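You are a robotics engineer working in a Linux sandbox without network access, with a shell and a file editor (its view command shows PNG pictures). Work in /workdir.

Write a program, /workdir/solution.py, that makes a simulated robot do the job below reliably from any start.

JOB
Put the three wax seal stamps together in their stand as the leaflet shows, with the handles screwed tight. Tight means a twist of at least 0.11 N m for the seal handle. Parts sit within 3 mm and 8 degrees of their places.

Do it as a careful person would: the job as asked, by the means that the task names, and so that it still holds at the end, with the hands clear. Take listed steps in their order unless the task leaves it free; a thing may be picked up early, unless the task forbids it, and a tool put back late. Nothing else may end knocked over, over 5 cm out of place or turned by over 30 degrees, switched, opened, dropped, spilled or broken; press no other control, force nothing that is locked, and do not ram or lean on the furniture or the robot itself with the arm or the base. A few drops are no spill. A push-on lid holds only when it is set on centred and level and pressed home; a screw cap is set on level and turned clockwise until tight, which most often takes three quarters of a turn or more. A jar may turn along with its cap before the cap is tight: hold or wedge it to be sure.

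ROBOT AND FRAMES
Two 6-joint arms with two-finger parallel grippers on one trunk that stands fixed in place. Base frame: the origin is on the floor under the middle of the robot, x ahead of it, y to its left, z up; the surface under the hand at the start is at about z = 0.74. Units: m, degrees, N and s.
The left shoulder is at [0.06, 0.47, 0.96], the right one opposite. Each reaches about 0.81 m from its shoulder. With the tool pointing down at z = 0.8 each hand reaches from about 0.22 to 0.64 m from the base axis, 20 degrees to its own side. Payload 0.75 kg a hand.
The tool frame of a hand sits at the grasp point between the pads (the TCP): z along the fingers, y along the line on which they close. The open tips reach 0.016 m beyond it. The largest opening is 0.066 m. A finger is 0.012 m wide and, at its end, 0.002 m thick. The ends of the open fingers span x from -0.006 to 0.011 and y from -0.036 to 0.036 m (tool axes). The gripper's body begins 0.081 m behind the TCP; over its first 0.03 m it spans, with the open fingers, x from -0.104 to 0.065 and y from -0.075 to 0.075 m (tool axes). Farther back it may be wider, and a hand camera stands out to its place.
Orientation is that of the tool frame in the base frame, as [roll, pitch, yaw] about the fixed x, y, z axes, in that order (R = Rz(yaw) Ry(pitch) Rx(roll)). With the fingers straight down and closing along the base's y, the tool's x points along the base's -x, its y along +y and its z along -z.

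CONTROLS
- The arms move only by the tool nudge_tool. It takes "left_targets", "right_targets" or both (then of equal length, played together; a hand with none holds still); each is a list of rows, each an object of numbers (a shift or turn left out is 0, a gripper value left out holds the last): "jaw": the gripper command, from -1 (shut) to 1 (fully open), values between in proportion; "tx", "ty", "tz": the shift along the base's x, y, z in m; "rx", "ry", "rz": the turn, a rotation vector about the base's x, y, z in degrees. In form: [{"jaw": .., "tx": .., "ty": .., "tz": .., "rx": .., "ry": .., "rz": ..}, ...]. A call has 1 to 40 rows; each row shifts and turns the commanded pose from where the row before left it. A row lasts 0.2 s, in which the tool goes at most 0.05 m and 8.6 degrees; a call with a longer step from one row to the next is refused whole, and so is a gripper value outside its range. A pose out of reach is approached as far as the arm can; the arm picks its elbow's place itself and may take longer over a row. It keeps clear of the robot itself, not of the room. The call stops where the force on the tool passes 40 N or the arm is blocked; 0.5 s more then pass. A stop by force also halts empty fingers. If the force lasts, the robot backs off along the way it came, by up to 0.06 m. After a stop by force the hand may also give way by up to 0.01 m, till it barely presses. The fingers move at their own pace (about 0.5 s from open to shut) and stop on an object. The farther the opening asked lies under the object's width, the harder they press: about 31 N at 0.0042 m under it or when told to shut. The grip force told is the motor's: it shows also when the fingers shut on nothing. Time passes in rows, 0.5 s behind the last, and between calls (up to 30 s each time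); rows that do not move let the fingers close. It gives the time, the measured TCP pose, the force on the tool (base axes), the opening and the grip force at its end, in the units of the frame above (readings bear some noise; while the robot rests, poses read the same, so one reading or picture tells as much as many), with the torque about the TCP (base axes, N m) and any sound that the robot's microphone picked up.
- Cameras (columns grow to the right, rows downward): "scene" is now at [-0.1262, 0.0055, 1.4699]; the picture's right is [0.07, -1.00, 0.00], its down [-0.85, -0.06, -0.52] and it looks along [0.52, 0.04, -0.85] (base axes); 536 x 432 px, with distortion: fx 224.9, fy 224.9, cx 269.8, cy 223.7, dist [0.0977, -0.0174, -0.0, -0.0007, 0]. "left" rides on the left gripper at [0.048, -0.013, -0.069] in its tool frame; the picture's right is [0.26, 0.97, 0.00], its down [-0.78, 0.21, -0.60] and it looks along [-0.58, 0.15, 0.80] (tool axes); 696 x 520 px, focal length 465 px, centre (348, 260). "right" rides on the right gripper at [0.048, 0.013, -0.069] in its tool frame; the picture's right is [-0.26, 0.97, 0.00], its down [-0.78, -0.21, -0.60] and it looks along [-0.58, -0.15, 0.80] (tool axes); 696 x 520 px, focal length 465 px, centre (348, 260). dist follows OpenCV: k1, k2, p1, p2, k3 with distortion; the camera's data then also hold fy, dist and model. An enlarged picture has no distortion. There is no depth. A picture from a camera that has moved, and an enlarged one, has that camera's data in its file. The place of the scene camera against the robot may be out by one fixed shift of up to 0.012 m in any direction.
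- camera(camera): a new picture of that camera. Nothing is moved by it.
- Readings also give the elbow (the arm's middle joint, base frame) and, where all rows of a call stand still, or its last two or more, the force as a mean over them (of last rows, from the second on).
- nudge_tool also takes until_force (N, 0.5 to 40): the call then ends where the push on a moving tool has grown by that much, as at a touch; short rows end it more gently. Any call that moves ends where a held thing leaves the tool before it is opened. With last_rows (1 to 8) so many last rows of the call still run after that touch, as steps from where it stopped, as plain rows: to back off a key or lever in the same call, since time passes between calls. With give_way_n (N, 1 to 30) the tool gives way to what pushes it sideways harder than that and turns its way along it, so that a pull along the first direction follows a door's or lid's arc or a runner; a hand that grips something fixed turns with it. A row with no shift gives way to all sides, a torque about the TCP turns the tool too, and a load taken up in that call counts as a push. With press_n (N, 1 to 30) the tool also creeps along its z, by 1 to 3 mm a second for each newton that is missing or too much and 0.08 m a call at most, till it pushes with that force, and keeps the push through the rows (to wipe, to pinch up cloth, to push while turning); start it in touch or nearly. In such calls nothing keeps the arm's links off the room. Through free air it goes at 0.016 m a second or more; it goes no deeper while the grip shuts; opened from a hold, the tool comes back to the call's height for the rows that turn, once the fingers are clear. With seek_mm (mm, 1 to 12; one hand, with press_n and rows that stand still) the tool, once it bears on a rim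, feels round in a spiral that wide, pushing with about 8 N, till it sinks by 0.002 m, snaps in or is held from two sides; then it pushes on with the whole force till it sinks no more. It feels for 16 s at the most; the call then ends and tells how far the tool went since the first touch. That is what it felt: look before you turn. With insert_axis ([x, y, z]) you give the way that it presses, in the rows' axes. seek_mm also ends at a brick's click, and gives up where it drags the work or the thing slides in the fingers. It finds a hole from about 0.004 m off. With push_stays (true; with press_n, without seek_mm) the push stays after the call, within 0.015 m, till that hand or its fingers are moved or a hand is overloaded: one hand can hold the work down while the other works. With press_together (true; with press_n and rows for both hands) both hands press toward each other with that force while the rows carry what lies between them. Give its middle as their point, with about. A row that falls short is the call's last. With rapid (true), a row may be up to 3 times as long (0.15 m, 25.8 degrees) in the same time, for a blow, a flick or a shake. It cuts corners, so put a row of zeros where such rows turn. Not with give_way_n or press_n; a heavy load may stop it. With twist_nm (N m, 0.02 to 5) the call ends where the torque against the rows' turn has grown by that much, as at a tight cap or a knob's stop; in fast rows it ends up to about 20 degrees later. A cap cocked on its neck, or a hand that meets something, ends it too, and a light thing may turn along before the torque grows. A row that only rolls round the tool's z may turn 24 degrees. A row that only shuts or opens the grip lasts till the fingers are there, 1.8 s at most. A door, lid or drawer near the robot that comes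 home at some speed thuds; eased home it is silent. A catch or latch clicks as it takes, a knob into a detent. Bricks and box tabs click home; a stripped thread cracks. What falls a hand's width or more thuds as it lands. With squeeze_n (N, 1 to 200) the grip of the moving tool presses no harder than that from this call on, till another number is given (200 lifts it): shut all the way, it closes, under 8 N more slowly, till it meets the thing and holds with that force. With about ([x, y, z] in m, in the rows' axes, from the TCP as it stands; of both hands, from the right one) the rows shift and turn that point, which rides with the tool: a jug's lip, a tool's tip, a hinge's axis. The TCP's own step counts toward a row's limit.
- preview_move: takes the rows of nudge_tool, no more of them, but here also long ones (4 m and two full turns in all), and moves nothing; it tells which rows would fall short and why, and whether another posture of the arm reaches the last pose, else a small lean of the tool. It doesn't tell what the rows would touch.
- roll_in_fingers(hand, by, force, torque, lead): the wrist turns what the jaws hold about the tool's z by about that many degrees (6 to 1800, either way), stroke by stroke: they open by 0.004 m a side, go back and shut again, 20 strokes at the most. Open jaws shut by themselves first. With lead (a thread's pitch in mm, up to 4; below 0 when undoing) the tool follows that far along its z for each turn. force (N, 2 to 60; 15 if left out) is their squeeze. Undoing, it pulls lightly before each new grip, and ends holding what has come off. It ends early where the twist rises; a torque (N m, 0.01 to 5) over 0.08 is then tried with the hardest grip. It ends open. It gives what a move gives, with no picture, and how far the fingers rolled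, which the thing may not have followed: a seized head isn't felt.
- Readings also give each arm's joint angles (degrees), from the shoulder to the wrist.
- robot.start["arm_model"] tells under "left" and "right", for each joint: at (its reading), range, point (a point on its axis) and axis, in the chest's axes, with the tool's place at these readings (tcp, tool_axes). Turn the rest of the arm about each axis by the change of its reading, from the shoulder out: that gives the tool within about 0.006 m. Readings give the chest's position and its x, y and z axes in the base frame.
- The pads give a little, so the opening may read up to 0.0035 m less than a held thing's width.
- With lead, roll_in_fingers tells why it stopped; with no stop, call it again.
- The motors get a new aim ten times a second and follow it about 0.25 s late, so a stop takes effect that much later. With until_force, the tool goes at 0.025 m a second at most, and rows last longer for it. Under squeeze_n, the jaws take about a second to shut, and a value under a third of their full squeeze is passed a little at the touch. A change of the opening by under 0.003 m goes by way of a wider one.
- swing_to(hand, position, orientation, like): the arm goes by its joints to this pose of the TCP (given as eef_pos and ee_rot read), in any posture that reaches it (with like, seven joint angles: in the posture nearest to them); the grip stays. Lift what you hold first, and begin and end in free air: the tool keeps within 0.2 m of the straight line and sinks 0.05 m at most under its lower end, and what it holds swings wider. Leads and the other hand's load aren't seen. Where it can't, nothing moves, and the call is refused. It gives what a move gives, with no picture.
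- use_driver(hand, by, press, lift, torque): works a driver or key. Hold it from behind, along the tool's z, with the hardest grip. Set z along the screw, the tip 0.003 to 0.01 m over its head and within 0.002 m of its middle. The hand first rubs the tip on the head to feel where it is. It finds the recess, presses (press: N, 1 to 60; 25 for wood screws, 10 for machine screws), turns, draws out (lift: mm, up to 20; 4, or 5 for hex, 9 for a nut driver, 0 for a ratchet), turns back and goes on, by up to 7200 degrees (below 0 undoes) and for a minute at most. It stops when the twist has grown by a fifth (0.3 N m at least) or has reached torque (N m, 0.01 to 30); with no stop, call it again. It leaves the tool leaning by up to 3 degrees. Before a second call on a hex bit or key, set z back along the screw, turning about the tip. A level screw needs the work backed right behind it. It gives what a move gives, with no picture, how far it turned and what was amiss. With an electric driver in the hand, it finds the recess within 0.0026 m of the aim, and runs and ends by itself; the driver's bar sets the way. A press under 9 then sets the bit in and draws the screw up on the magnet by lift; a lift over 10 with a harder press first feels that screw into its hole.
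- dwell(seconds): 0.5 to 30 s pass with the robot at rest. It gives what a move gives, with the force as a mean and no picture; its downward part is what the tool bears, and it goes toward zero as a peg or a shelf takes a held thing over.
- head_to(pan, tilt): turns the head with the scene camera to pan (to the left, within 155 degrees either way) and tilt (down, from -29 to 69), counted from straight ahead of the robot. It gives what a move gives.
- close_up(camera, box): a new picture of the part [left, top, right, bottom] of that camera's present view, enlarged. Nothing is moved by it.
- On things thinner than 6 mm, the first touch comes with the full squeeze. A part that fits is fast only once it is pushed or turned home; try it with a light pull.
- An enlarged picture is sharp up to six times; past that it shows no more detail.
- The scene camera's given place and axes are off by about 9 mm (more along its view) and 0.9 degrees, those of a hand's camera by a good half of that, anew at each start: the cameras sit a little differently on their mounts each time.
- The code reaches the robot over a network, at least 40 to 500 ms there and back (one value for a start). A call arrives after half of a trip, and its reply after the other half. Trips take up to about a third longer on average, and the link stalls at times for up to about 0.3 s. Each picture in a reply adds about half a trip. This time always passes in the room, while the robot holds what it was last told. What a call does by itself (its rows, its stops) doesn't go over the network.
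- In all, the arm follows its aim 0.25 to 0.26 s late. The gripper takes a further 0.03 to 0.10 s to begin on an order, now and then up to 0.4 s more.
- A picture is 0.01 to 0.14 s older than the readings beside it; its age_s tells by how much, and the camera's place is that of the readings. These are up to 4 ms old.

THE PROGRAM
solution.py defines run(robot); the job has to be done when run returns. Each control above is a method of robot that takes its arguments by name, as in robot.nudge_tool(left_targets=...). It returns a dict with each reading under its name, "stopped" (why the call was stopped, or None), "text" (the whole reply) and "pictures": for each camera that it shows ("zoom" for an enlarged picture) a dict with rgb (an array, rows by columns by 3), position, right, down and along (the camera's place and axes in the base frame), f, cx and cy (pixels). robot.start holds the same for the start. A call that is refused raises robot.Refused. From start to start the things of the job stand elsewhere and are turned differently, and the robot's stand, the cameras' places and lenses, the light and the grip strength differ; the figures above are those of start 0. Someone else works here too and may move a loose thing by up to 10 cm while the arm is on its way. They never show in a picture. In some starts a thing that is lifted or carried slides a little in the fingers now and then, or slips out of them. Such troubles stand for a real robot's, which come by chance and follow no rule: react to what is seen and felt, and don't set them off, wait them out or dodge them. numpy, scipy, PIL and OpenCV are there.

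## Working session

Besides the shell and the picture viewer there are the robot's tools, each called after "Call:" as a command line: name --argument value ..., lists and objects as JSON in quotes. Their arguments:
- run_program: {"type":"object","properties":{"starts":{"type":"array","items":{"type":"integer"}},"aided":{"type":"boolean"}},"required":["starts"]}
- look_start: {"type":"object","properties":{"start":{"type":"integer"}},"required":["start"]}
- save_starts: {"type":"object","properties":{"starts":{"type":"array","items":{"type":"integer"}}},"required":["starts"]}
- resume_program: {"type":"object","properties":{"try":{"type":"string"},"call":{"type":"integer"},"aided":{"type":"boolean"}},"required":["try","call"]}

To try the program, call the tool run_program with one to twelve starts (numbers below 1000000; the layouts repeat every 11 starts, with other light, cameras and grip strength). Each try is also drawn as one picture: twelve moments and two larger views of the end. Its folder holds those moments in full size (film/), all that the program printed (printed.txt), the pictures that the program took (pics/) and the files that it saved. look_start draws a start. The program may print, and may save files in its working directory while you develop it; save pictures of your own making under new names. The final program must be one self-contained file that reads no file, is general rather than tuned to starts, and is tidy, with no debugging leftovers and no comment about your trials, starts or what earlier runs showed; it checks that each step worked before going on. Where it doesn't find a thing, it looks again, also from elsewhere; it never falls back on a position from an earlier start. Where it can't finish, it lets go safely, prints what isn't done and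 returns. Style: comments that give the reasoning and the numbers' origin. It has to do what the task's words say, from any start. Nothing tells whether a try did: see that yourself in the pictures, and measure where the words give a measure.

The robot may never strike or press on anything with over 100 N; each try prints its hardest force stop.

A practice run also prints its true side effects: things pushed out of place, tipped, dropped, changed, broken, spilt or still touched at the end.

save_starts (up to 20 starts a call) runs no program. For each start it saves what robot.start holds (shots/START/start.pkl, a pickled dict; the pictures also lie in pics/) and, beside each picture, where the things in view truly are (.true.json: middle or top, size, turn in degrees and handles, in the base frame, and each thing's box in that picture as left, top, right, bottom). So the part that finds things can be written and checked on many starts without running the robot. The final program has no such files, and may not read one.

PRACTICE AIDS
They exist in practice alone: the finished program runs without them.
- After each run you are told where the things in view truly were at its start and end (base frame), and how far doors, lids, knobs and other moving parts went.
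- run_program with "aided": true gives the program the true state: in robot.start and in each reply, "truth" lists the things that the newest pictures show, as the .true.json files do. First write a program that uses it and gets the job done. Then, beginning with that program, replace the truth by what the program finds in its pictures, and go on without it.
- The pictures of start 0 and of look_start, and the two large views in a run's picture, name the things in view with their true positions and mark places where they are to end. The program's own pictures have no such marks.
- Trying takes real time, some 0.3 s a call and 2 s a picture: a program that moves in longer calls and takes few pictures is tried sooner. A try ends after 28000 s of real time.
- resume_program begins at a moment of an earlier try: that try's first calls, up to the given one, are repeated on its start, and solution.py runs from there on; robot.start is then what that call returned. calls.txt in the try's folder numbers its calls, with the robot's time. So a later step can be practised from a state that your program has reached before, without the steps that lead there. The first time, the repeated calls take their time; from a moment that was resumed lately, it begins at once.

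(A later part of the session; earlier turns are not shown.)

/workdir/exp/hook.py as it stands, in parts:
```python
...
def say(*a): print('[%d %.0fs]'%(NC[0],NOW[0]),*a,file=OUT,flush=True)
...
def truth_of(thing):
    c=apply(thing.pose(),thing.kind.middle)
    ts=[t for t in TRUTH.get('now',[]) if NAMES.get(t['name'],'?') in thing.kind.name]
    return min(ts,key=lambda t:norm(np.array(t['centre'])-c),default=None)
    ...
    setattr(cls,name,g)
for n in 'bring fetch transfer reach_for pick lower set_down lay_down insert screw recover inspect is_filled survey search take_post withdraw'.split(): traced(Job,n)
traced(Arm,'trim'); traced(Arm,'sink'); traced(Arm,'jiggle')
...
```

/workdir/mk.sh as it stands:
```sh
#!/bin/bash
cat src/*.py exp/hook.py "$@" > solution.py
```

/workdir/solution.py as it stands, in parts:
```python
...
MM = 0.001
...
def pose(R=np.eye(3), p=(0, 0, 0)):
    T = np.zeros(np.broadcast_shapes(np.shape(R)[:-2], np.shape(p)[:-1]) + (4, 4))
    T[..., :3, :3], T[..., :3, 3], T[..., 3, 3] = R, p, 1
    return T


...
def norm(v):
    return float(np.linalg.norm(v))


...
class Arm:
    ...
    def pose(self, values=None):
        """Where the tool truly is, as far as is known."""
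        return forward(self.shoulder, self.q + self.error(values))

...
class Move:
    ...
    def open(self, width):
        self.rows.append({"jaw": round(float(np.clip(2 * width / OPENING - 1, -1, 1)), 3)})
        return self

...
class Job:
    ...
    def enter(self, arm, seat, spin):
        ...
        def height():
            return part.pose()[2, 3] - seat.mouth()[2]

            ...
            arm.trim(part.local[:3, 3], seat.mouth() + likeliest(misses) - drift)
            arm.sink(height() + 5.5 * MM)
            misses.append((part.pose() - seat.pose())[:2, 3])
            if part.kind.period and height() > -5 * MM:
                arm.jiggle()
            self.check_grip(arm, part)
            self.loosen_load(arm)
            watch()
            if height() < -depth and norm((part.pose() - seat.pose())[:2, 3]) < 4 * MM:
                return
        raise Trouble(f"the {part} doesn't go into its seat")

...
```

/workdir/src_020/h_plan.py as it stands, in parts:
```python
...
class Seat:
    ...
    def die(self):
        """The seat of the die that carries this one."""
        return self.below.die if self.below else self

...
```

```bash
cd /workdir && sed -i "s/ take_post withdraw'/ take_post withdraw look_down'/" exp/hook.py && ./mk.sh && python3 - <<'E'
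s=open('/workdir/solution.py').read()
old="            if height() < -depth and norm((part.pose() - seat.pose())[:2, 3]) < 4 * MM:\n                return\n"
assert s.count(old)==1
s=s.replace(old,"""            say('  offer',offer,'height %.1f'%(height()*1e3),'die',truth_of(seat.die.part) and truth_of(seat.die.part)['centre'] if seat.below else '')
            if height() < -depth and norm((part.pose() - seat.pose())[:2, 3]) < 4 * MM:
                if seat.threaded and not getattr(seat,'forced',0):
                    seat.forced=1; say('FORCED LIFT'); continue
                return
""")
open('/workdir/solution.py','w').write(s)
E
python3 -m py_compile solution.py
```

```text
(no output)
```

Call:
run_program --starts '[209,205,107]' --aided true

```text
start 209: the program ran to its end; ended at 1307 s after 550 calls; force stops 0; side effects: none; picture: runs/041_start209/film.png
truly, at the start (base frame, m): square seal die middle [0.457, -0.084, 0.77], turned -126.0 degrees; seal collar middle [0.597, -0.006, 0.755], turned 13.0 degrees; hexagonal seal die middle [0.267, 0.261, 0.761], turned 69.0 degrees; seal collar middle [0.351, 0.055, 0.746], turned -98.0 degrees; oblong seal die middle [0.505, 0.195, 0.77], turned 31.0 degrees; seal collar middle [0.481, -0.233, 0.755], turned -68.0 degrees; seal handle middle [0.526, -0.244, 0.785], turned -120.0 degrees; seal handle middle [0.578, 0.224, 0.785], turned 124.0 degrees; seal handle middle [0.307, -0.098, 0.776], turned -71.0 degrees; seal project board middle [0.515, 0.02, 0.748], turned -90.0 degrees; seal stand middle [0.54, 0.02, 0.76], turned -90.0 degrees
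truly, at the end (base frame, m): square seal die middle [0.541, 0.08, 0.786], turned -93.0 degrees; hexagonal seal die middle [0.54, 0.02, 0.786], turned 145.0 degrees; seal collar middle [0.54, 0.081, 0.792], turned -79.0 degrees; oblong seal die middle [0.54, -0.039, 0.786], turned 88.0 degrees; seal handle middle [0.541, 0.08, 0.835], turned -64.0 degrees; seal handle middle [0.54, 0.02, 0.835], turned 142.0 degrees; seal handle middle [0.54, -0.039, 0.835], turned -118.0 degrees
All three stamps stand assembled and tight.
sim 1302 s, 550 calls, 128 pictures, cpu 80

start 205: the program ran to its end; ended at 1172 s after 504 calls; force stops 0; side effects: none; picture: runs/041_start205/film.png
truly, at the start (base frame, m): square seal die middle [0.652, 0.246, 0.761], turned -9.0 degrees; seal collar middle [0.584, 0.215, 0.755], turned -1.0 degrees; hexagonal seal die middle [0.413, 0.273, 0.761], turned 66.0 degrees; seal collar middle [0.343, 0.132, 0.746], turned 43.0 degrees; oblong seal die middle [0.539, 0.211, 0.77], turned 12.0 degrees; seal collar middle [0.417, -0.053, 0.755], turned -97.0 degrees; seal handle middle [0.593, -0.246, 0.785], turned -30.0 degrees; seal handle middle [0.345, -0.007, 0.776], turned -125.0 degrees; seal handle middle [0.371, -0.184, 0.776], turned -176.0 degrees; seal project board middle [0.515, -0.03, 0.748], turned -90.0 degrees; seal stand middle [0.54, -0.03, 0.76], turned -90.0 degrees
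truly, at the end (base frame, m): square seal die middle [0.541, 0.03, 0.786], turned -3.0 degrees; hexagonal seal die middle [0.541, -0.03, 0.786], turned -35.0 degrees; oblong seal die middle [0.541, -0.091, 0.786], turned -92.0 degrees; seal handle middle [0.541, 0.03, 0.835], turned 22.0 degrees; seal handle middle [0.541, -0.03, 0.835], turned -102.0 degrees; seal handle middle [0.541, -0.091, 0.835], turned -152.0 degrees
All three stamps stand assembled and tight.
sim 1166 s, 504 calls, 132 pictures, cpu 80

start 107: the program ran to its end; ended at 1250 s after 557 calls; force stops 0; side effects: none; picture: runs/041_start107/film.png
truly, at the start (base frame, m): square seal die middle [0.408, 0.143, 0.761], turned 114.0 degrees; seal collar middle [0.537, -0.104, 0.755], turned -111.0 degrees; hexagonal seal die middle [0.416, -0.178, 0.761], turned 40.0 degrees; seal collar middle [0.58, 0.378, 0.746], turned -174.0 degrees; oblong seal die middle [0.605, 0.33, 0.761], turned -121.0 degrees; seal collar middle [0.682, 0.12, 0.748], turned -91.0 degrees; seal handle middle [0.504, -0.048, 0.785], turned -34.0 degrees; seal handle middle [0.424, 0.01, 0.776], turned 61.0 degrees; seal handle middle [0.552, -0.174, 0.785], turned 72.0 degrees; seal project board middle [0.565, 0.02, 0.748], turned -90.0 degrees; seal stand middle [0.59, 0.02, 0.76], turned -90.0 degrees
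truly, at the end (base frame, m): oblong seal die middle [0.59, -0.04, 0.786], turned -92.0 degrees; seal handle middle [0.59, 0.08, 0.835], turned -7.0 degrees; seal handle middle [0.59, 0.02, 0.835], turned 121.0 degrees; seal handle middle [0.59, -0.04, 0.835], turned 53.0 degrees
All three stamps stand assembled and tight.
sim 1247 s, 557 calls, 124 pictures, cpu 79
```

```bash
cd /workdir; for s in 209 205 107; do echo == $s; grep -E -A40 "FORCED" runs/041_start$s/dbg.txt | grep -E "FORCED|offer|is_filled.*die" | sed -E 's/ cpu.*//; s/ +/ /g' | cut -c1-130; grep -E "look_down|RAISED|transfer plan collar" runs/041_start$s/dbg.txt | cut -c1-130; done
```

```text
== 209
[255 511s] FORCED LIFT
[258 515s] is_filled -> False hexagonal die off [-0.4 0.1 4.4 -0.1 -1.1 -1.3]
[271 533s] is_filled -> True hexagonal die off [-0.1 -0.2 -0. 0.1 0. -2. ]
[271 533s] offer 1 height -3.2 die [0.539, 0.02, 0.786]
[371 814s] FORCED LIFT
[374 817s] is_filled -> False square die off [-0.8 1.4 4. 0. -1.8 -0.8]
[387 835s] is_filled -> True square die off [-0.4 0.2 -0. 0.1 -0.1 -0.7]
[387 835s] offer 1 height -3.1 die [0.539, 0.081, 0.786]
[464 1072s] FORCED LIFT
[467 1076s] is_filled -> False oblong die off [-0.1 -0.8 3.5 0.6 -2. -0.1]
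[477 1090s] is_filled -> False oblong die off [ 0.3 -0.8 3.5 -0.7 -0.3 2. ]
[477 1090s] offer 1 height 0.7 die [0.541, -0.041, 0.79]
[480 1093s] is_filled -> False oblong die off [ 0.4 -0.6 4.7 0.7 -0.8 0.1]
[490 1107s] is_filled -> True oblong die off [-0.2 0.1 -0. -0. -0.3 0.2]
[490 1107s] offer 2 height -2.8 die [0.54, -0.04, 0.786]
[58 115s] transfer plan collar [0.588, -0.005, 0.748] t0 direct False hold 7 5.0
[136 280s] transfer plan collar [0.341, 0.056, 0.738] t0 direct True hold 16 0.0
[165 334s] transfer plan collar [0.31, 0.161, 0.738] t0 direct True hold 16 0.0
[197 400s] transfer plan collar [0.472, -0.23, 0.746] t0 direct True hold 16 0.0
== 205
[241 455s] FORCED LIFT
[244 458s] is_filled -> False hexagonal die off [-0.4 -0.9 4.9 0.2 -0.4 -0.1]
[256 472s] is_filled -> True hexagonal die off [-0.2 -0.2 -0. 0.1 -0.2 -0.2]
[256 472s] offer 1 height -2.7 die [0.539, -0.029, 0.786]
[333 699s] FORCED LIFT
[336 702s] is_filled -> False square die off [-0.7 -0. 2.8 -0.3 1.2 -0.7]
[346 715s] is_filled -> True square die off [-0. 0.1 -0. -0.1 0.1 -0.6]
[346 715s] offer 1 height -3.0 die [0.539, 0.03, 0.786]
[425 961s] FORCED LIFT
[428 964s] is_filled -> False oblong die off [-0.5 -0.1 4.4 -0.2 -2.4 0. ]
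[439 978s] is_filled -> True oblong die off [ 0.1 0.1 0. -0.1 0.1 0.3]
[439 978s] offer 1 height -3.0 die [0.54, -0.09, 0.786]
[123 231s] transfer plan collar [0.413, -0.052, 0.748] t0 direct True hold 16 0.0
[150 281s] transfer plan collar [0.338, 0.132, 0.738] t0 direct True hold 16 0.0
[180 340s] transfer plan collar [0.579, 0.218, 0.746] t0 direct True hold 16 0.0
== 107
[271 515s] FORCED LIFT
[274 518s] is_filled -> False hexagonal die off [-1.2 0.6 4.6 -0.4 -0.3 -0.6]
[287 534s] is_filled -> True hexagonal die off [-0.2 -0. -0. 0. -0. -0.4]
[287 534s] offer 1 height -3.1 die [0.589, 0.021, 0.786]
[383 781s] FORCED LIFT
[386 784s] is_filled -> False square die off [-0.6 0.6 5.1 0.3 -0.5 -0.7]
[392 791s] is_filled -> True square die off [ 0.1 -0.1 -0. 0.1 0. -0.6]
[392 791s] offer 1 height -3.2 die [0.59, 0.081, 0.786]
[475 1026s] FORCED LIFT
[478 1029s] is_filled -> False oblong die off [-0.4 -0.4 2.9 -0.2 -1.4 -0.7]
[491 1045s] is_filled -> True oblong die off [-0.3 -0.4 -0. 0. -0.2 -0.5]
[491 1045s] offer 1 height -3.0 die [0.589, -0.04, 0.786]
[30 56s] transfer plan collar [0.677, 0.113, 0.75] t91 direct False hold 16 0.0
[141 266s] transfer plan collar [0.587, 0.371, 0.739] t0 direct True hold 16 0.0
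[171 328s] transfer plan collar [0.539, -0.11, 0.748] t0 direct True hold 7 0.0
[202 388s] transfer plan collar [0.315, 0.085, 0.747] t90 direct False hold 16 0.0
[219 424s] transfer plan collar [0.313, -0.117, 0.739] t1 direct True hold 16 0.0
```

```bash
cd /workdir && ls src && cat mk.sh && cat src/*.py > solution.py && python3 -m py_compile solution.py && wc -l solution.py && awk 'length>120' solution.py | wc -l && cat src/i_job.py
```

```text
a_geom.py
b_view.py
c_things.py
d_belief.py
e_arm.py
f_world.py
g_find.py
h_plan.py
i_job.py
#!/bin/bash
cat src/*.py exp/hook.py "$@" > solution.py
2238 solution.py
0


# ---------------------------------------------------------------- the job

SQUEEZE = 24          # N; about the most that the fingers give
TIGHT = 0.11          # N m, from the task
MOST_TRIES = 24       # transfers and attempts spent on one seat
HOVER = 12 * MM       # how far over its destination a part is first looked at; more than it slides in the fingers
THREAD = 5 * MM       # how far a handle goes down its thread, in four turns
# The arm lands some 0.8 mm off its aim and the chamfers catch a part from 1.2 mm off, so a part may have to be
# offered to its seat several times. Now and then the watching hand moves on: by offer, its angle to the other.
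OFFERS, WATCH_FROM = 14, {0: 90 * DEG, 4: 125 * DEG, 9: 55 * DEG}


class Trouble(Exception):
    """A step didn't come out as it should."""


def likeliest(misses):
    """How far a seat most likely lies off where it shows, given where a part has met its rim.
    The cameras place it within about 1 mm, and each miss halves the chance of the places that near."""
    places = np.array(list(itertools.product(np.arange(-12, 13) / 4 * MM, repeat=2)))
    seen, *tried = (np.exp(-0.5 * np.sum((places - point) ** 2, 1) / MM ** 2) for point in [0, *misses])
    return np.r_[places[np.argmax(seen * np.prod([1 - near / 2 for near in tried], 0))], 0]


class Job:
    def __init__(self, robot):
        self.world = world = World(robot)
        self.belief, self.arms, self.stand = world.belief, world.arms, world.stand
        dies = [Seat([die], self.stand, None, (0, y, POCKET_FLOOR), STAND_TOP - POCKET_FLOOR)
                for die, (y, _, _) in zip(world.dies, STAMPS)]
        collars = [Seat(world.collars, self.stand, die, UP * BOSS, STUD - BOSS) for die in dies]
        # A handle slides 3 mm onto the stud before the thread begins.
        handles = [Seat([handle], self.stand, collar, UP * (STUD - 3 * MM), 3 * MM, threaded=True)
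                   for handle, collar in zip(world.handles, collars)]
        # The leaflet's order. The middle handle goes first, as the outer ones would hem in its strokes.
        self.seats = [row[k] for row in (dies, collars) for k in (0, 2, 1)] + [handles[k] for k in (1, 0, 2)]

    # ------------------------------------------------ moving about

    def other(self, arm):
        return self.arms[1 - self.arms.index(arm)]

    def travel(self, arm, goal):
        arm.parked = False
        arm.go(*Room(self.world).add_hand(self.other(arm)).route(arm, goal))

    def park(self, arm):
        """Takes the hand to its own side, out of the other's way and out of the scene camera's view."""
        place = pose(DOWN, (0.3, 0.42 * arm.sign, 0.98))
        if not arm.parked and arm.aim is not None:
            self.travel(arm, place)
        if not arm.synced:
            arm.swing(place)
        arm.parked = True

    def lift(self, arm, by):
        arm.go(arm.straight(arm.pose(), arm.raised(arm.pose(), by), 8 * MM))

    def lower(self, arm, height):
        """Lowers the held part straight down to that height, and bears on it lightly."""
        tool = arm.pose()
        way = arm.straight(tool, shifted(tool, UP * (height - 2 * MM - arm.load.pose()[2, 3])), 3 * MM)
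        Move(arm).through(way).press(1.5, rows=2).wait(1).run()

    def withdraw(self, arm, opening):
        """Opens the fingers and draws them back."""
        Move(arm).press(0).open(opening).run()
        arm.go(arm.straight(arm.pose(), backed(arm.pose(), APPROACH), 12 * MM))

    # ------------------------------------------------ looking

    def take_post(self, arm, target, azimuth, lean, distance=0.25):
        """Turns a hand's camera on the target; False if there is no room for that."""
        room = Room(self.world).add_hand(self.other(arm))
        for farther in (0, 0.07):
            tool = room.viewpoint(arm, target, azimuth, lean, distance + farther)
            if tool is not None:
                if arm.width < OPENING - 5 * MM:
                    Move(arm).open(OPENING).run()
                self.travel(arm, tool)
                return True
        return False

    def overlook(self):
        for arm in self.arms:
            self.park(arm)
        return self.world.overlook(np.array(list(itertools.product(*WORK_AREA.T, (TABLE, TABLE + 0.06)))))

    def begin(self):
        """Finds the stand and the parts, and how far the arms and their cameras lie off their readings."""
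        world = self.world
        for tilt in (48, 54, 42):   # the first has the work area in the middle of the picture
            world.link.call("head_to", pan=0, tilt=tilt)
            search = Search(world, self.overlook())
            search.large(self.stand, (0.5, 0.62))
            if self.stand.found:
                break
        else:
            raise Trouble("the stand is nowhere in sight")
        world.board.put(self.stand, BOARD_FROM_STAND, covariance([MM, MM, 0.2 * MM], np.array([0.05, 0.05, 0.4]) * DEG))
        world.see(search.shot, world.board)
        search.take_stock()
        search.large(world.leaflet, (0.75, 0.85))
        search.parts()
        for arm in self.arms:
            self.calibrate(arm)
        self.search()

    def calibrate(self, arm):
        """Has the hand's camera find its own fingers, and the stand from two sides."""
        world, views = self.world, 0
        if not any(world.find_mount(arm) for _ in range(3)):
            raise Trouble(f"the {arm.name} camera doesn't show the fingers")
        for turn, lean in ((25, 0), (-25, 25), (0, 30), (45, 30), (25, 0)):
            middle = apply(self.stand.pose(), UP * STAND_TOP)
            azimuth = heading(middle - arm.shoulder) + arm.sign * turn * DEG
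            if views < 2 and self.take_post(arm, middle, azimuth, lean * DEG):
                shot = world.shoot(arm)
                if world.see(shot, self.stand, least=0.4, tries=96):   # it may show 3 cm and 7 degrees off
                    world.see(shot, world.board)
                    views += 1
        self.park(arm)
        if not views:
            raise Trouble(f"the {arm.name} camera doesn't show the stand")

    def survey(self):
        """Checks from above that the loose things are still in their places, and looks for those that aren't."""
        world, shot = self.world, self.overlook()
        if not world.see(shot, self.stand):
            self.belief.loosen(self.stand, covariance([40 * MM, 40 * MM, 0], [0, 0, 10 * DEG]))
            world.see(shot, self.stand, tries=96)
        for part in world.parts:
            if part.loose:
                part.found = bool(world.see(shot, part))
        Search(world, shot).parts()

    def look_down(self, target, lose=None):
        """Looks for lost parts with a hand's camera from straight above, where nothing hides behind the stand.
        The camera looks 35 degrees aside of the fingers, so they lean that far, away from the shoulder."""
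        for arm in sorted(self.arms, key=lambda arm: norm(target - arm.shoulder)):
            self.park(self.other(arm))
            if self.take_post(arm, target, heading(arm.shoulder - target), -35 * DEG):
                shot = self.world.shoot(arm)
                self.world.see(shot, self.stand)
                if lose:
                    lose.found = False
                return Search(self.world, shot).parts()

    def search(self):
        """Looks with the hands' cameras for parts that the scene camera doesn't show, or may have misjudged:
        from there a collar that lies can pass for one that stands, and one behind the stand for one on top."""
        parts = self.world.parts
        doubted = [part for part in parts if part.loose and (part.missed or beyond(self.stand, part.pose()[:3, 3]) < 0)]
        for part in doubted:
            self.look_down(apply(part.pose(), part.kind.middle), lose=part)
        for x, y in itertools.product((0.64, 0.48, 0.32), (0.08, -0.08, 0.3, -0.28)):
            if not all(part.found for part in parts):
                self.look_down(np.array([x, y, self.world.table]))
        for part in doubted:   # if it shows nowhere else, the scene camera has the last word
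            part.found, part.missed = True, False

    def miss(self, part, why):
        """A loose part's place is forgotten; one in a seat or a hand will be looked into."""
        part.found, part.missed = not part.loose, True
        raise Trouble(f"the {part} {why}")

    def see_stamp(self, shot, seat):
        """Learns where the stand and the parts under this seat are; tells whether what carries the seat shows."""
        stand = self.world.see(shot, self.stand)
        return any([self.world.see(shot, below.part) for below in reversed(seat.stack[1:])] or [stand])

    def loosen_load(self, arm, shift=MM, turn=2 * DEG):
        """Between flat pads a part can slide, and turn about the line on which they close."""
        part = arm.load
        self.belief.loosen(part, covariance(shift * np.array([1, 0.1, 1]), turn * np.array([0.2, 1, 0.2]),
                                            about=part.local[:3, 2] * part.kind.grip))

    def see_load(self, shot, arm):
        """Learns how the part sits in the fingers, even if it has slid to their tips or swung round."""
        part, world = arm.load, self.world
        self.loosen_load(arm)
        if world.see(shot, part, least=0.45):   # a die's stud alone, which matches after any slide, gives 0.4
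            return
        held, grip = part.local, pose(p=apply(part.local, UP * part.kind.grip))

        def suppose(angle):
            part.put(arm, grip @ pose(ry(angle)) @ inv(grip) @ held, covariance(0.5 * MM, 2 * DEG))
            self.loosen_load(arm, 7 * MM, 6 * DEG)

        def evidence(angle):   # how many more of its edge points are found than chance would give
            suppose(angle)
            fit = world.fit(shot, part, 32)
            return (fit.support - 0.25) * fit.count

        suppose(max(np.arange(-90, 91, 12) * DEG, key=evidence))
        if not world.see(shot, part, least=0.35, tries=32):
            raise Trouble(f"the {part} doesn't show in the fingers")

    def is_filled(self, shot, seat):
        """Whether the seat's part sits in it, well within the task's 3 mm and 8 degrees; None if it doesn't show."""
        part = seat.part
        self.belief.loosen(part, covariance([0.5 * MM, 0.5 * MM, 2 * MM], 2 * DEG))
        if not self.world.see(shot, part, least=0.35):
            return None
        off = change(seat.local, part.local)
        if norm(off[:2]) > 2.5 * MM or -off[2] > 2 * MM or lean_of(part.local) > 6 * DEG:
            return False
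        # Then it stands upright within its play, and all but a handle lie flat on what carries them.
        play = covariance([0.4 * MM, 0.4 * MM, 1 if seat.threaded else 0.1 * MM], [0.3 * DEG, 0.3 * DEG, 10])
        self.belief.learn(lambda values: values[part], off * [1, 1, 1, 1, 1, 0], play)
        seat.done |= not seat.threaded
        return True

    def inspect(self, seat):
        """Finds out, from both sides if need be, which of the parts up to this seat are in place.
        One that is vouches for those under it."""
        doubtful, askew = [filled for filled in seat.stack if filled.part], set()
        for arm in sorted(self.arms, key=lambda arm: arm.parked):
            target = apply(seat.die.pose(), UP * STUD)
            if doubtful:
                self.park(self.other(arm))
            if doubtful and self.take_post(arm, target, heading(target - arm.shoulder) + arm.sign * 25 * DEG, 30 * DEG):
                shot = self.world.shoot(arm, zoom=2)
                self.belief.loosen(self.stand, covariance([MM, MM, 0], [0, 0, 0.5 * DEG]))
                self.see_stamp(shot, doubtful[0])
                for k, filled in enumerate(doubtful):
                    verdict = self.is_filled(shot, filled)
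                    if verdict:
                        doubtful = doubtful[:k]
                        break
                    if verdict is False:
                        askew.add(filled)
        for empty in doubtful:
            empty.part.put(None, shifted(empty.part.pose(), -UP * self.world.table), covariance(MM, 2 * DEG))
            empty.part.found = empty in askew
            empty.part, empty.done, empty.turned = None, False, 0.0

    # ------------------------------------------------ picking up and putting down

    def reach_for(self, arm, part, axes, spare, rise=0.0, seat=None):
        """Brings the open fingers round a part, looking twice on the way. False if it proves to be hemmed in."""
        world, planned, opening = self.world, part.pose(), part.kind.width + spare

        def goal():
            turn = 0 if seat else rotvec(part.pose()[:3, :3] @ planned[:3, :3].T)[2]
            return gripping(grip_point(part.kind, (seat or part).pose()) + UP * rise, rz(turn) @ axes)

        def look():
            shot = world.shoot(arm)
            if seat:
                self.see_stamp(shot, seat)
            if not world.see(shot, part):
                self.miss(part, "doesn't show as expected")
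            return shot

        self.park(self.other(arm))
        Move(arm).open(opening).run()
        self.travel(arm, backed(goal(), APPROACH))
        if part.loose:
            self.belief.loosen(part, covariance([2 * MM, 2 * MM, 0.2 * MM], [0, 0, 3 * DEG]))
        shot = look()
        for thing in [self.stand] + world.parts:
            if thing is not part and thing.loose and norm((thing.pose() - planned)[:3, 3]) < 0.15:
                if world.see(shot, thing) is False and thing is not self.stand:
                    self.miss(thing, "doesn't show as expected")
        if max(Room(world, part).crowding(arm, goal(), opening).values()) >= BLOCKED:
            return False
        lined_up = backed(goal(), APPROACH - 10 * MM)
        arm.go(np.vstack([arm.straight(arm.pose(), lined_up, 10 * MM), arm.straight(lined_up, goal(), 8 * MM)]))
        look()
        for _ in range(2):
            if norm(apply(goal(), PAD) - apply(arm.pose(), PAD)) > 1.3 * MM:
                arm.go(arm.straight(arm.pose(), goal(), 4 * MM))
        return True

    def check_grip(self, arm, part):
        if not -4.5 * MM < arm.width - part.kind.width < 7 * MM:   # the pads give by up to 3.5 mm
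            self.miss(part, "isn't in the fingers")

    def pick(self, plan):
        arm, part = plan.arm, plan.part
        if not self.reach_for(arm, part, plan.axes, plan.spare, plan.rise):
            return False
        Move(arm).shut().run(squeeze_n=SQUEEZE)
        self.check_grip(arm, part)
        # The pads push the part into the middle between them, and turn it square to them.
        T = inv(arm.pose()) @ part.pose()
        grip, axis = apply(T, UP * part.kind.grip) * [1, 0, 1], unit(T[:3, 2] * [1, 0, 1])
        askew = np.cross(T[:3, 2], axis)
< truncated lines 306-317 >
..., plan.seat
        for _ in range(3):
            before = part.local
            target, seated = plan.destination(before)
            if target is None:
                raise Trouble(f"there is no room to put the {part} down")
            spin = inv(seat.pose()) @ target
            self.travel(arm, shifted(target @ inv(before), UP * (HOVER + seated * seat.entry)))
            self.check_grip(arm, part)
            shot = self.world.shoot(arm)
            self.see_load(shot, arm)
            if norm(part.local[:3, 2] - before[:3, 2]) < 5 * DEG:
                break
        if seated:
            self.see_stamp(shot, seat)
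            self.insert(arm, seat, spin)
        else:
            self.set_down(arm, target)

    def set_down(self, arm, target):
        part = arm.load
        arm.go(arm.straight(arm.pose(), shifted(target @ inv(part.local), UP * 6 * MM), 6 * MM))
        self.lower(arm, target[2, 3])
        T, upright = part.pose(), lean_of(target) < 45 * DEG
        T = pose(rot(np.cross(T[:3, 2], UP)) @ T[:3, :3] if upright else T[:3, :3], T[:3, 3])
        T[2, 3] -= apply(T, part.shape.points)[:, 2].min()
        tilt = 0.3 * DEG if upright else 5 * DEG
        arm.load = None
        part.put(None, T, covariance([3 * MM, 3 * MM, 0.3 * MM if upright else MM], [tilt, tilt, 6 * DEG]))
        self.withdraw(arm, part.kind.width + SPARE)
        if not self.world.see(self.world.shoot(arm), part):
            self.miss(part, "didn't stay where it was put")

    def lay_down(self, arm):
        """Gets rid of a part however it sits in the fingers: lowers it onto a free spot till it bears, and lets go."""
        room = Room(self.world)
        tools = gripping(room.spots(())[:, None, None] + UP * 12 * MM)
        tool = tools[cheapest(room.costs(arm, tools, OPENING) + ((tools[..., 2, 0] - arm.pose()[2, 0]) / 0.3) ** 2)]
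        self.travel(arm, shifted(tool, UP * 60 * MM))
        arm.sink(arm.pose()[2, 3] - tool[2, 3])
        arm.load.found, arm.load = False, None
        self.withdraw(arm, arm.width + SPARE)

    def fetch(self, part):
        """The last resort for a part that defies the planned grips: it is taken wherever the fingers have room,
        even if the hand's camera can't make out how it lies, and laid down in the open."""
        world = self.world
        cost, arm, axes, opening, height, rise = any_grip(world, part)
        if not np.isfinite(cost):
            self.miss(part, "is out of reach")

        def goal():
            return gripping(grip_point(part.kind, part.pose(), height) + UP * rise, axes)

        part.failed_grips.append((arm, axes))
        self.park(self.other(arm))
        Move(arm).open(opening).run()
        self.travel(arm, backed(goal(), APPROACH))
        for gap in (APPROACH - 15 * MM, 0):
            shot = world.shoot(arm)
            for thing in (self.stand, part):
                world.see(shot, thing)
            arm.go(arm.straight(arm.pose(), backed(goal(), gap), 8 * MM))
        Move(arm).shut().run(squeeze_n=SQUEEZE)
        if arm.width < 8 * MM:   # nothing, or no more than one of the board's pegs
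            self.miss(part, "isn't in the fingers")
        part.put(arm, inv(arm.pose()) @ part.pose(), covariance(5 * MM, 20 * DEG))
        arm.load = part
        self.lift(arm, 25 * MM)
        self.lay_down(arm)
        part.failed_grips.clear()
        self.survey()
        self.search()

    def fill(self, seat, arm):
        """Takes the part as being in its seat from now on."""
        seat.part, arm.load = arm.load, None
        seat.part.put(seat.base, seat.local, covariance(0.5 * MM, DEG))

    def enter(self, arm, seat, spin):
        """Lines the held part up with its seat, turned by `spin`, and lowers it into the mouth. It is never
        dragged over the rim, which would rock the die: if it doesn't go in, it is lifted and offered again.
        A camera tells distance badly, and can't see a handle's foot under the fingers. So the other
        hand watches from the side."""
        part, helper, world = arm.load, self.other(arm), self.world
        azimuth, held, misses = heading(-arm.pose()[:3, 0]), part.local, []
        depth = 1.5 * MM if seat.threaded else 3.7 * MM   # half way from where it may catch to where it is in

        def hover():
            return shifted(seat.pose() @ spin, UP * (seat.entry + 5 * MM)) @ inv(part.local)

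        def height():
            return part.pose()[2, 3] - seat.mouth()[2]

        def watch():
            if helper.parked:
                return False
            shot = world.shoot(helper, zoom=2.5)
            # A handle that rests on the stud's tip may drop and catch the thread just before it is lifted.
            # The die then hangs on it, and the next offer has to aim at where the die belongs.
            lifted = offer and seat.threaded and self.is_filled(shot, seat.die) is False
            seen = self.see_stamp(shot, seat)
            world.see(shot, part)
            if lifted and height() < -depth:
                seat.base.put(self.stand, seat.die.local, covariance(0.5 * MM, [DEG, DEG, 3 * DEG]))
            return seen

        for offer in range(OFFERS):
            arm.go(arm.straight(arm.pose(), hover(), 4 * MM))
            if offer in WATCH_FROM:
                self.take_post(helper, seat.mouth(), azimuth + arm.sign * WATCH_FROM[offer], 30 * DEG)
            if seat.below:   # a die has play in its pocket
                self.belief.loosen(seat.base, covariance([0.3 * MM, 0.3 * MM, 0], [0, 0, DEG]))
            shot = world.shoot(arm)
            self.see_load(shot, arm)
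            if norm(part.local[:3, 2] - held[:3, 2]) > 5 * DEG and not np.isfinite(arm.strain(hover())):
                raise Trouble(f"the {part} has turned in the fingers, too far for the arm to follow")
            if not any([self.see_stamp(shot, seat), watch()]):
                raise Trouble(f"the seat of the {part} doesn't show")
            if norm(change(hover(), arm.pose())[3:]) > 1.5 * DEG or height() < 2 * MM:
                arm.go(arm.straight(arm.pose(), hover(), 4 * MM))
            drift = arm.sinking() / -arm.sinking()[2] * (height() + MM)
            arm.trim(part.local[:3, 3], seat.mouth() + likeliest(misses) - drift)
            arm.sink(height() + 5.5 * MM)
            misses.append((part.pose() - seat.pose())[:2, 3])
            if part.kind.period and height() > -5 * MM:
                arm.jiggle()
            self.check_grip(arm, part)
            self.loosen_load(arm)
            watch()
            if height() < -depth and norm((part.pose() - seat.pose())[:2, 3]) < 4 * MM:
                return
        raise Trouble(f"the {part} doesn't go into its seat")

    def insert(self, arm, seat, spin):
        part, helper, world = arm.load, self.other(arm), self.world
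        self.enter(arm, seat, spin)
        self.lower(arm, seat.pose()[2, 3])
        foot = part.pose()[:3, 3]
        self.fill(seat, arm)
        if seat.threaded:   # a first stroke before letting go, so that the thread holds it upright
            self.park(helper)
            ring = pose(rz(AZIMUTHS), foot) @ shifted(arm.pose(), -foot)
            steps = max(1, sweeps(Room(world, part).costs(arm, ring, part.kind.width + SPARE))[0])
            Move(arm).through(inverse(arm.shoulder, ring[:-steps - 1:-1]), down=2).wait(1).run()
            seat.turned = steps * STEP
        self.withdraw(arm, part.kind.width + SPARE)
        shot = world.shoot(arm) if helper.parked else world.shoot(helper, zoom=2.5)
        self.see_stamp(shot, seat)
        self.park(helper)
        if not self.is_filled(shot, seat):
            raise Trouble(f"the {part} doesn't show square in its seat")

    # ------------------------------------------------ screwing

    def screw(self, seat):
        """Turns a handle home in strokes. The hand leans, so it swings round the handle's axis to do that."""
        part, world = seat.part, self.world
        opening, room = part.kind.width + SPARE / 2, Room(world, part)
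        tools = gripping(grip_point(part.kind, seat.pose())).swapaxes(0, 1)
        costs = np.array([room.costs(arm, tools, opening, 0) for arm in self.arms])
        steps = sweeps(costs)
        mean = sum(np.where(k <= steps, np.roll(costs, k, -1), 0) for k in range(17)) / (steps + 1).clip(1)
        total = mean + 40 / steps.clip(0.01) + 0.2 * np.array([room.costs(arm, tools, opening) for arm in self.arms])
        best = cheapest(total)
        arm, axes, steps = self.arms[best[0]], tools[best[1:]][:3, :3], steps[best]
        if steps < 3 or not self.reach_for(arm, part, axes, SPARE / 2, seat=seat):
            raise Trouble(f"there is no room to turn the {part}")
        twists = []
        while not self.is_tight(seat, twists):
            arc = inverse(arm.shoulder, gripping(grip_point(part.kind, seat.pose()), rz(-AZIMUTHS[:steps + 1]) @ axes))
            Move(arm).shut().through(arc[1:], down=1).wait(1).run(squeeze_n=SQUEEZE)
            self.check_grip(arm, part)
            seat.turned += steps * STEP
            twists.append(arm.reading("torque")[2])
            Move(arm).open(opening).press(0).through(arc[-2::-1]).wait(1).run()
            if len(twists) % 4 == 0:
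                shot = world.shoot(arm)
                self.belief.loosen(self.stand, covariance([0.3 * MM, 0.3 * MM, 0], [0, 0, 0.2 * DEG]))
                self.belief.loosen(seat.base, covariance([0.3 * MM, 0.3 * MM, 0], [0, 0, 2 * DEG]))
                self.see_stamp(shot, seat)
                if not self.is_filled(shot, seat):
                    raise Trouble(f"the {part} doesn't show square on its stud")
        self.withdraw(arm, opening)
        self.inspect(seat)
        seat.done = seat.part is part and (seat.local - part.local)[2, 3] > THREAD - 1.5 * MM
        if not seat.done:
            seat.turned, seat.tries = 0.0, seat.tries + MOST_TRIES // 4
            raise Trouble(f"the {part} isn't down on its collar")

    @staticmethod
    def is_tight(seat, twists):
        """The torque read at a stroke's end holds the joints' friction, so only its rise counts. Should that
        not show, two turns past the thread's end leave the pads slipping, which takes twice the twist asked."""
        if len(twists) >= 6 and min(twists[-3:]) > np.median(twists[:-3]) + TIGHT:
            return True
        return seat.turned > 6 * 360 * DEG

    # ------------------------------------------------ the order of things

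    def plan_for(self, part, avoid=()):
        return Plan(self.world, part, next(seat for seat in self.seats if part in seat.parts and not seat.part), avoid)

    def bring(self, seat):
        """Brings this seat's part a step nearer, or moves a part that has to go before it."""
        plans = [Plan(self.world, part, seat) for part in seat.parts if part.loose]
        if not plans:
            seat.tries += MOST_TRIES // 3
            raise Trouble(f"no {seat.kind.name} is in sight")
        costs = [plan.choose() for plan in plans]
        plan, cost = plans[np.argmin(costs)], min(costs)
        for part in self.world.parts:   # one that lies behind the seat is fetched while it can be
            if part.loose and part is not plan.part and norm((part.pose() - seat.pose())[:3, 3]) < 0.15:
                early = self.plan_for(part)
                later, now = early.choose(filled=seat), early.choose(aside=True)
                if now < later:
                    plan, cost = early, now
                    break
        avoid = []
        while np.isfinite(cost) and len(avoid) < 3 and len(plan.part.failed_grips) % 3 < 2:
            blockers = plan.blockers()
            if not blockers:
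                return self.transfer(plan)
            avoid.append(plan.part.pose()[:3, 3])
            plan = self.plan_for(blockers[0], avoid)
            cost = plan.choose(aside=True)
        self.fetch(plan.part)

    def transfer(self, plan):
        plan.part.failed_grips.append((plan.arm, plan.axes))
        if self.pick(plan):
            self.put(plan)
            plan.part.failed_grips.clear()

    def clear_hands(self, seat=None):
        """Gets both hands empty and away. If the `seat` in work is given, a held part is stood down with care."""
        for arm in self.arms:
            if arm.load:
                Move(arm).shut().run()
            if arm.load and arm.width < 3 * MM:
                if seat and arm.load in seat.parts and norm((arm.load.pose() - seat.pose())[:2, 3]) < 15 * MM:
                    self.fill(seat, arm)   # it may have dropped right in
                else:
                    arm.load.found, arm.load = False, None
            if arm.load:
                self.lift(arm, 30 * MM)
                if not arm.synced:
                    arm.swing(arm.aim)
            elif not arm.parked:
                Move(arm).open(arm.width + SPARE / 2).run()
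        for arm in sorted(self.arms, key=lambda arm: bool(arm.load)):
            if arm.load and seat:
                plan = self.plan_for(arm.load)
                plan.arm = arm
                self.put(plan)
            elif arm.load:
                self.lay_down(arm)
            self.park(arm)

    def recover(self, seat):
        """After trouble: gets the hands clear, and takes stock."""
        for attempt in range(4):
            try:
                self.clear_hands(None if attempt else seat)
                self.inspect(seat)
                self.survey()
                return self.search()
            except (Trouble, Halted) as trouble:
                print(f"More trouble: {trouble}.")
        raise Trouble("the hands don't get clear")

    def assemble(self):
        while waiting := [seat for seat in self.seats
                          if not seat.done and seat.tries < MOST_TRIES and (not seat.below or seat.below.done)]:
            seat = waiting[0]
            seat.tries += 1
            try:
                if seat.part:
                    self.screw(seat)
                else:
                    self.bring(seat)
            except (Trouble, Halted) as trouble:
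                print(f"Trouble: {trouble}.")
                self.recover(seat)

    def review(self):
        """With the hands away, checks that the finished stamps still stand."""
        shot = self.overlook()
        self.world.see(shot, self.stand)
        for seat in self.seats:
            if seat.threaded and seat.done and not self.world.see(shot, seat.part):
                self.inspect(seat)


def run(robot):
    job = Job(robot)
    for steps in ((job.begin, job.assemble, job.review, job.assemble), (job.clear_hands,)):
        try:
            for step in steps:
                step()
        except (Trouble, Halted) as trouble:
            print(f"Stopped: {trouble}.")
    undone = [seat.kind.name for seat in job.seats if not seat.done]
    print("Not done: " + ", ".join(undone) if undone else "All three stamps stand assembled and tight.")
```

```bash
cd /workdir && cp solution.py solution_final_c.py && cat exp/hook.py | head -120; ls exp; ls runs | tail -20
```

```text
# ======== dev hooks
import pickle, time, traceback, io, functools
np.set_printoptions(suppress=True,linewidth=200,precision=2)
U=np.r_[[1e3]*3,[1/DEG]*3]
LOG=[]; NP=[0]; NC=[0]; NPIC=[0]; NOW=[0.0]; OUT=open('dbg.txt','w'); JOB=[None]; TRUTH={}; RESUME=None; SEAT=[None]; NT=[0]; CAP=16
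class Enough(Exception): pass
def say(*a): print('[%d %.0fs]'%(NC[0],NOW[0]),*a,file=OUT,flush=True)
def slim(r):
    r=dict(r); r['pictures']={k:{a:b for a,b in p.items() if a!='rgb'} for k,p in r.get('pictures',{}).items()}; return r
_call=Link.call
def call(self,name,**k):
    fault=None
    try: r=_call(self,name,**k)
    except Halted as e:
        if 'refused' in str(e): say('REFUSED',name,e); raise
        r=self.reading; fault=e
    NC[0]+=1; NOW[0]=r.get('time',NOW[0]); NPIC[0]+=len(r.get('pictures',{}))
    if NOW[0]>2600: raise Enough()
    if 'truth' in r: TRUTH['now']=r['truth']
    j=JOB[0]
    LOG.append((name,k,slim(r),time.time(),[(a.aim,a.error(),a.q) for a in j.arms] if j else None))
    if r.get('stopped'): say('STOP',r['stopped'])
    for x in r:
        if 'out of reach' in x: say('REACH',r[x])
    for l in r['text'].split('\n'):
        if any(w in l.lower() for w in('sound','heard','click','thud','crack')): say('TEXT',l)
    if fault: raise fault
    return r
Link.call=call
NAMES={'square seal die':'square die','hexagonal seal die':'hexagonal die','oblong seal die':'oblong die','seal collar':'collar','seal handle':'handle','seal stand':'stand'}
def truth_of(thing):
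    c=apply(thing.pose(),thing.kind.middle)
    ts=[t for t in TRUTH.get('now',[]) if NAMES.get(t['name'],'?') in thing.kind.name]
    return min(ts,key=lambda t:norm(np.array(t['centre'])-c),default=None)
def versus(thing):
    t=truth_of(thing)
    if t is None or thing.kind is STAND: return ''
    return 'err %s tilt %.0f/%s yaw %.0f/%s'%(((apply(thing.pose(),thing.kind.middle)-t['centre'])*1e3).round(1),lean_of(thing.pose())/DEG,t.get('tilt'),heading(thing.pose()[:3,0])/DEG,t.get('yaw'))
def overlay(view,shape,Ts,others):
    im=(255*(view.rgb/255.)**.7).astype(np.uint8)
    for T,col in zip(Ts,((255,0,255),(0,255,0))):
        for u,v in view.outline(shape,T,others,spacing=5)[1].round().astype(int): im[v:v+1,u:u+2]=col
    return im
_fit=World.fit
def fit(self,shot,thing,*a,**k):
    T,_,S=self.belief.expect(self.relation(shot,thing)); t=time.process_time()
    f=_fit(self,shot,thing,*a,**k); NP[0]+=1
    C=shot.camera(self.belief.value)
    self.last='#%d %s %s sup %.2f n %d sur %.1f d %s %.1fs'%(NP[0],shot.arm.name[0] if shot.arm else 's',thing,f.support,f.count,f.surprise,(change(C@f.T,C@T)*U).round(1),time.process_time()-t)
    if f.count and (shot.arm or f.support<.4) and (thing is not self.stand or f.support<.5 or f.surprise>12): cv2.imwrite('fit%03d.jpg'%NP[0],overlay(shot.view,thing.shape,(T,f.T),self.in_front(shot,thing))[...,::-1],[1,85])
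    return f
World.fit=fit
_see=World.see
def see(self,shot,thing,*a,**k):
    r=_see(self,shot,thing,*a,**k); say('    see',r,self.last,versus(thing) if r else ''); return r
World.see=see
def desc(arm):
    T=arm.pose(); az=heading(-np.cross(UP,T[:3,1])); lean=np.arctan2(T[:3,2]@[np.cos(az),np.sin(az),0],-T[2,2])
    return '%s %s az%.0f l%.0f bend%.0f w%.1f F%s M%s'%(arm.name[0],(T[:3,3]*1e3).round(1),az/DEG,lean/DEG,(arm.q[2]-CRANK)/DEG,arm.width*1e3,np.array(arm.reading('wrist_force')).round(0),np.array(arm.reading('torque')))
def show(x):
    if isinstance(x,Arm): return x.name
    if isinstance(x,Thing): return str(x)
    if isinstance(x,Seat): return 'seat '+x.kind.name
    if isinstance(x,Plan): return 'plan %s %s t%.0f direct %s hold %.0f %.1f'%(x.part,x.part.pose()[:3,3].round(3).tolist(),lean_of(x.part.pose())/DEG,x.direct,x.spare*1e3,x.rise*1e3)
    if isinstance(x,float): return '%.4f'%x
    return str(x) if isinstance(x,(bool,int,str,type(None))) else '.'
def traced(cls,name):
    f=getattr(cls,name)
    @functools.wraps(f)
    def g(self,*a,**k):
        t=time.process_time(); n0=NC[0]
        if name=='insert': SEAT[0]=a[1]
        if name=='recover':
            NT[0]+=1
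            if NT[0]>CAP: raise Enough()
        if name in('screw','insert','set_down','lay_down','recover','inspect','survey','search','transfer','fetch'): say(name,*map(show,a))
        try: r=f(self,*a,**k)
        except (Trouble,Halted) as e: say(' ',name,'RAISED',e); raise
        arm=next((x for x in (self,)+a if isinstance(x,Arm)),None)
        extra=''
        if name in('trim','sink','lower','jiggle') and arm.load and SEAT[0] and SEAT[0].base:
            extra='foot %s it %d'%(((arm.load.pose()[:3,3]-SEAT[0].mouth())*1e3).round(2),NC[0]-n0); tr=truth_of(arm.load); extra+=' truth %s'%(tr and (tr['centre'],tr.get('tilt')),)
        if name=='is_filled': extra='%s off %s'%(a[1].part,(change(a[1].part.local,a[1].local)*U).round(1))
        say(' ',name,'->',show(r),desc(arm) if arm else '',extra,'cpu %.1f'%(time.process_time()-t)); return r
    setattr(cls,name,g)
for n in 'bring fetch transfer reach_for pick lower set_down lay_down insert screw recover inspect is_filled survey search take_post withdraw look_down'.split(): traced(Job,n)
traced(Arm,'trim'); traced(Arm,'sink'); traced(Arm,'jiggle')
_tight=Job.is_tight
def is_tight(seat,tw):
    r=_tight(seat,tw); t=truth_of(seat.part); a=next(a for a in JOB[0].arms if not a.parked)
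    say('  stroke %.0f'%(seat.turned/DEG),np.array(tw[-1:]),r,t and (t['centre'],t.get('yaw'))); return r
Job.is_tight=staticmethod(is_tight)
class Pk(pickle.Pickler):
    def persistent_id(s,x):
        if isinstance(x,type) and globals().get(x.__name__) is x and x.__name__!='Rotation': return ('g',x.__name__)
        if isinstance(x,Kind): return ('k',x.name)
        if isinstance(x,Shape): return ('s',next(k.name for k in KINDS() if k.shape is x))
        if x is JOB[0].world.link.robot: return ('r','')
def KINDS(): return [STAND,BOARD,LEAFLET,COLLAR]+[k for s in STAMPS for k in s[1:]]
def load(path,robot):
    class Up(pickle.Unpickler):
        def persistent_load(s,p):
            if p[0]=='g': return globals()[p[1]]
            if p[0]=='r': return robot
            k=next(k for k in KINDS() if k.name==p[1]); return k if p[0]=='k' else k.shape
    return Up(open(path,'rb')).load()
def checkpoint(job):
    r=job.world.link.reading; job.world.link.reading=slim(r)
    Pk(open('state%04d.pkl'%NC[0],'wb')).dump(job); job.world.link.reading=r
for n in('bring','screw'):
    def g(self,*a,_f=getattr(Job,n)):
        checkpoint(self); pickle.dump(LOG,open('log.pkl','wb')); return _f(self,*a)
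    setattr(Job,n,g)
_init=Job.__init__
def init(self,robot):
    if RESUME:
        d='/workdir/runs/%s/'%RESUME[0]
        class R:
base.py
e10.py
e21.py
e22.py
e23.py
e3.py
e3b.py
e4.py
e5.py
e6.py
e7.py
e8.py
e9.py
hook.py
hook_old.py
lib6.py
x_begin.py
x_res.py
x_slip.py
036_start107
036_start108
036_start109
036_start110
037_start107
038_start107
039_start200
039_start201
039_start202
039_start203
039_start204
039_start205
039_start206
039_start207
039_start208
039_start209
039_start210
041_start107
041_start205
041_start209
```

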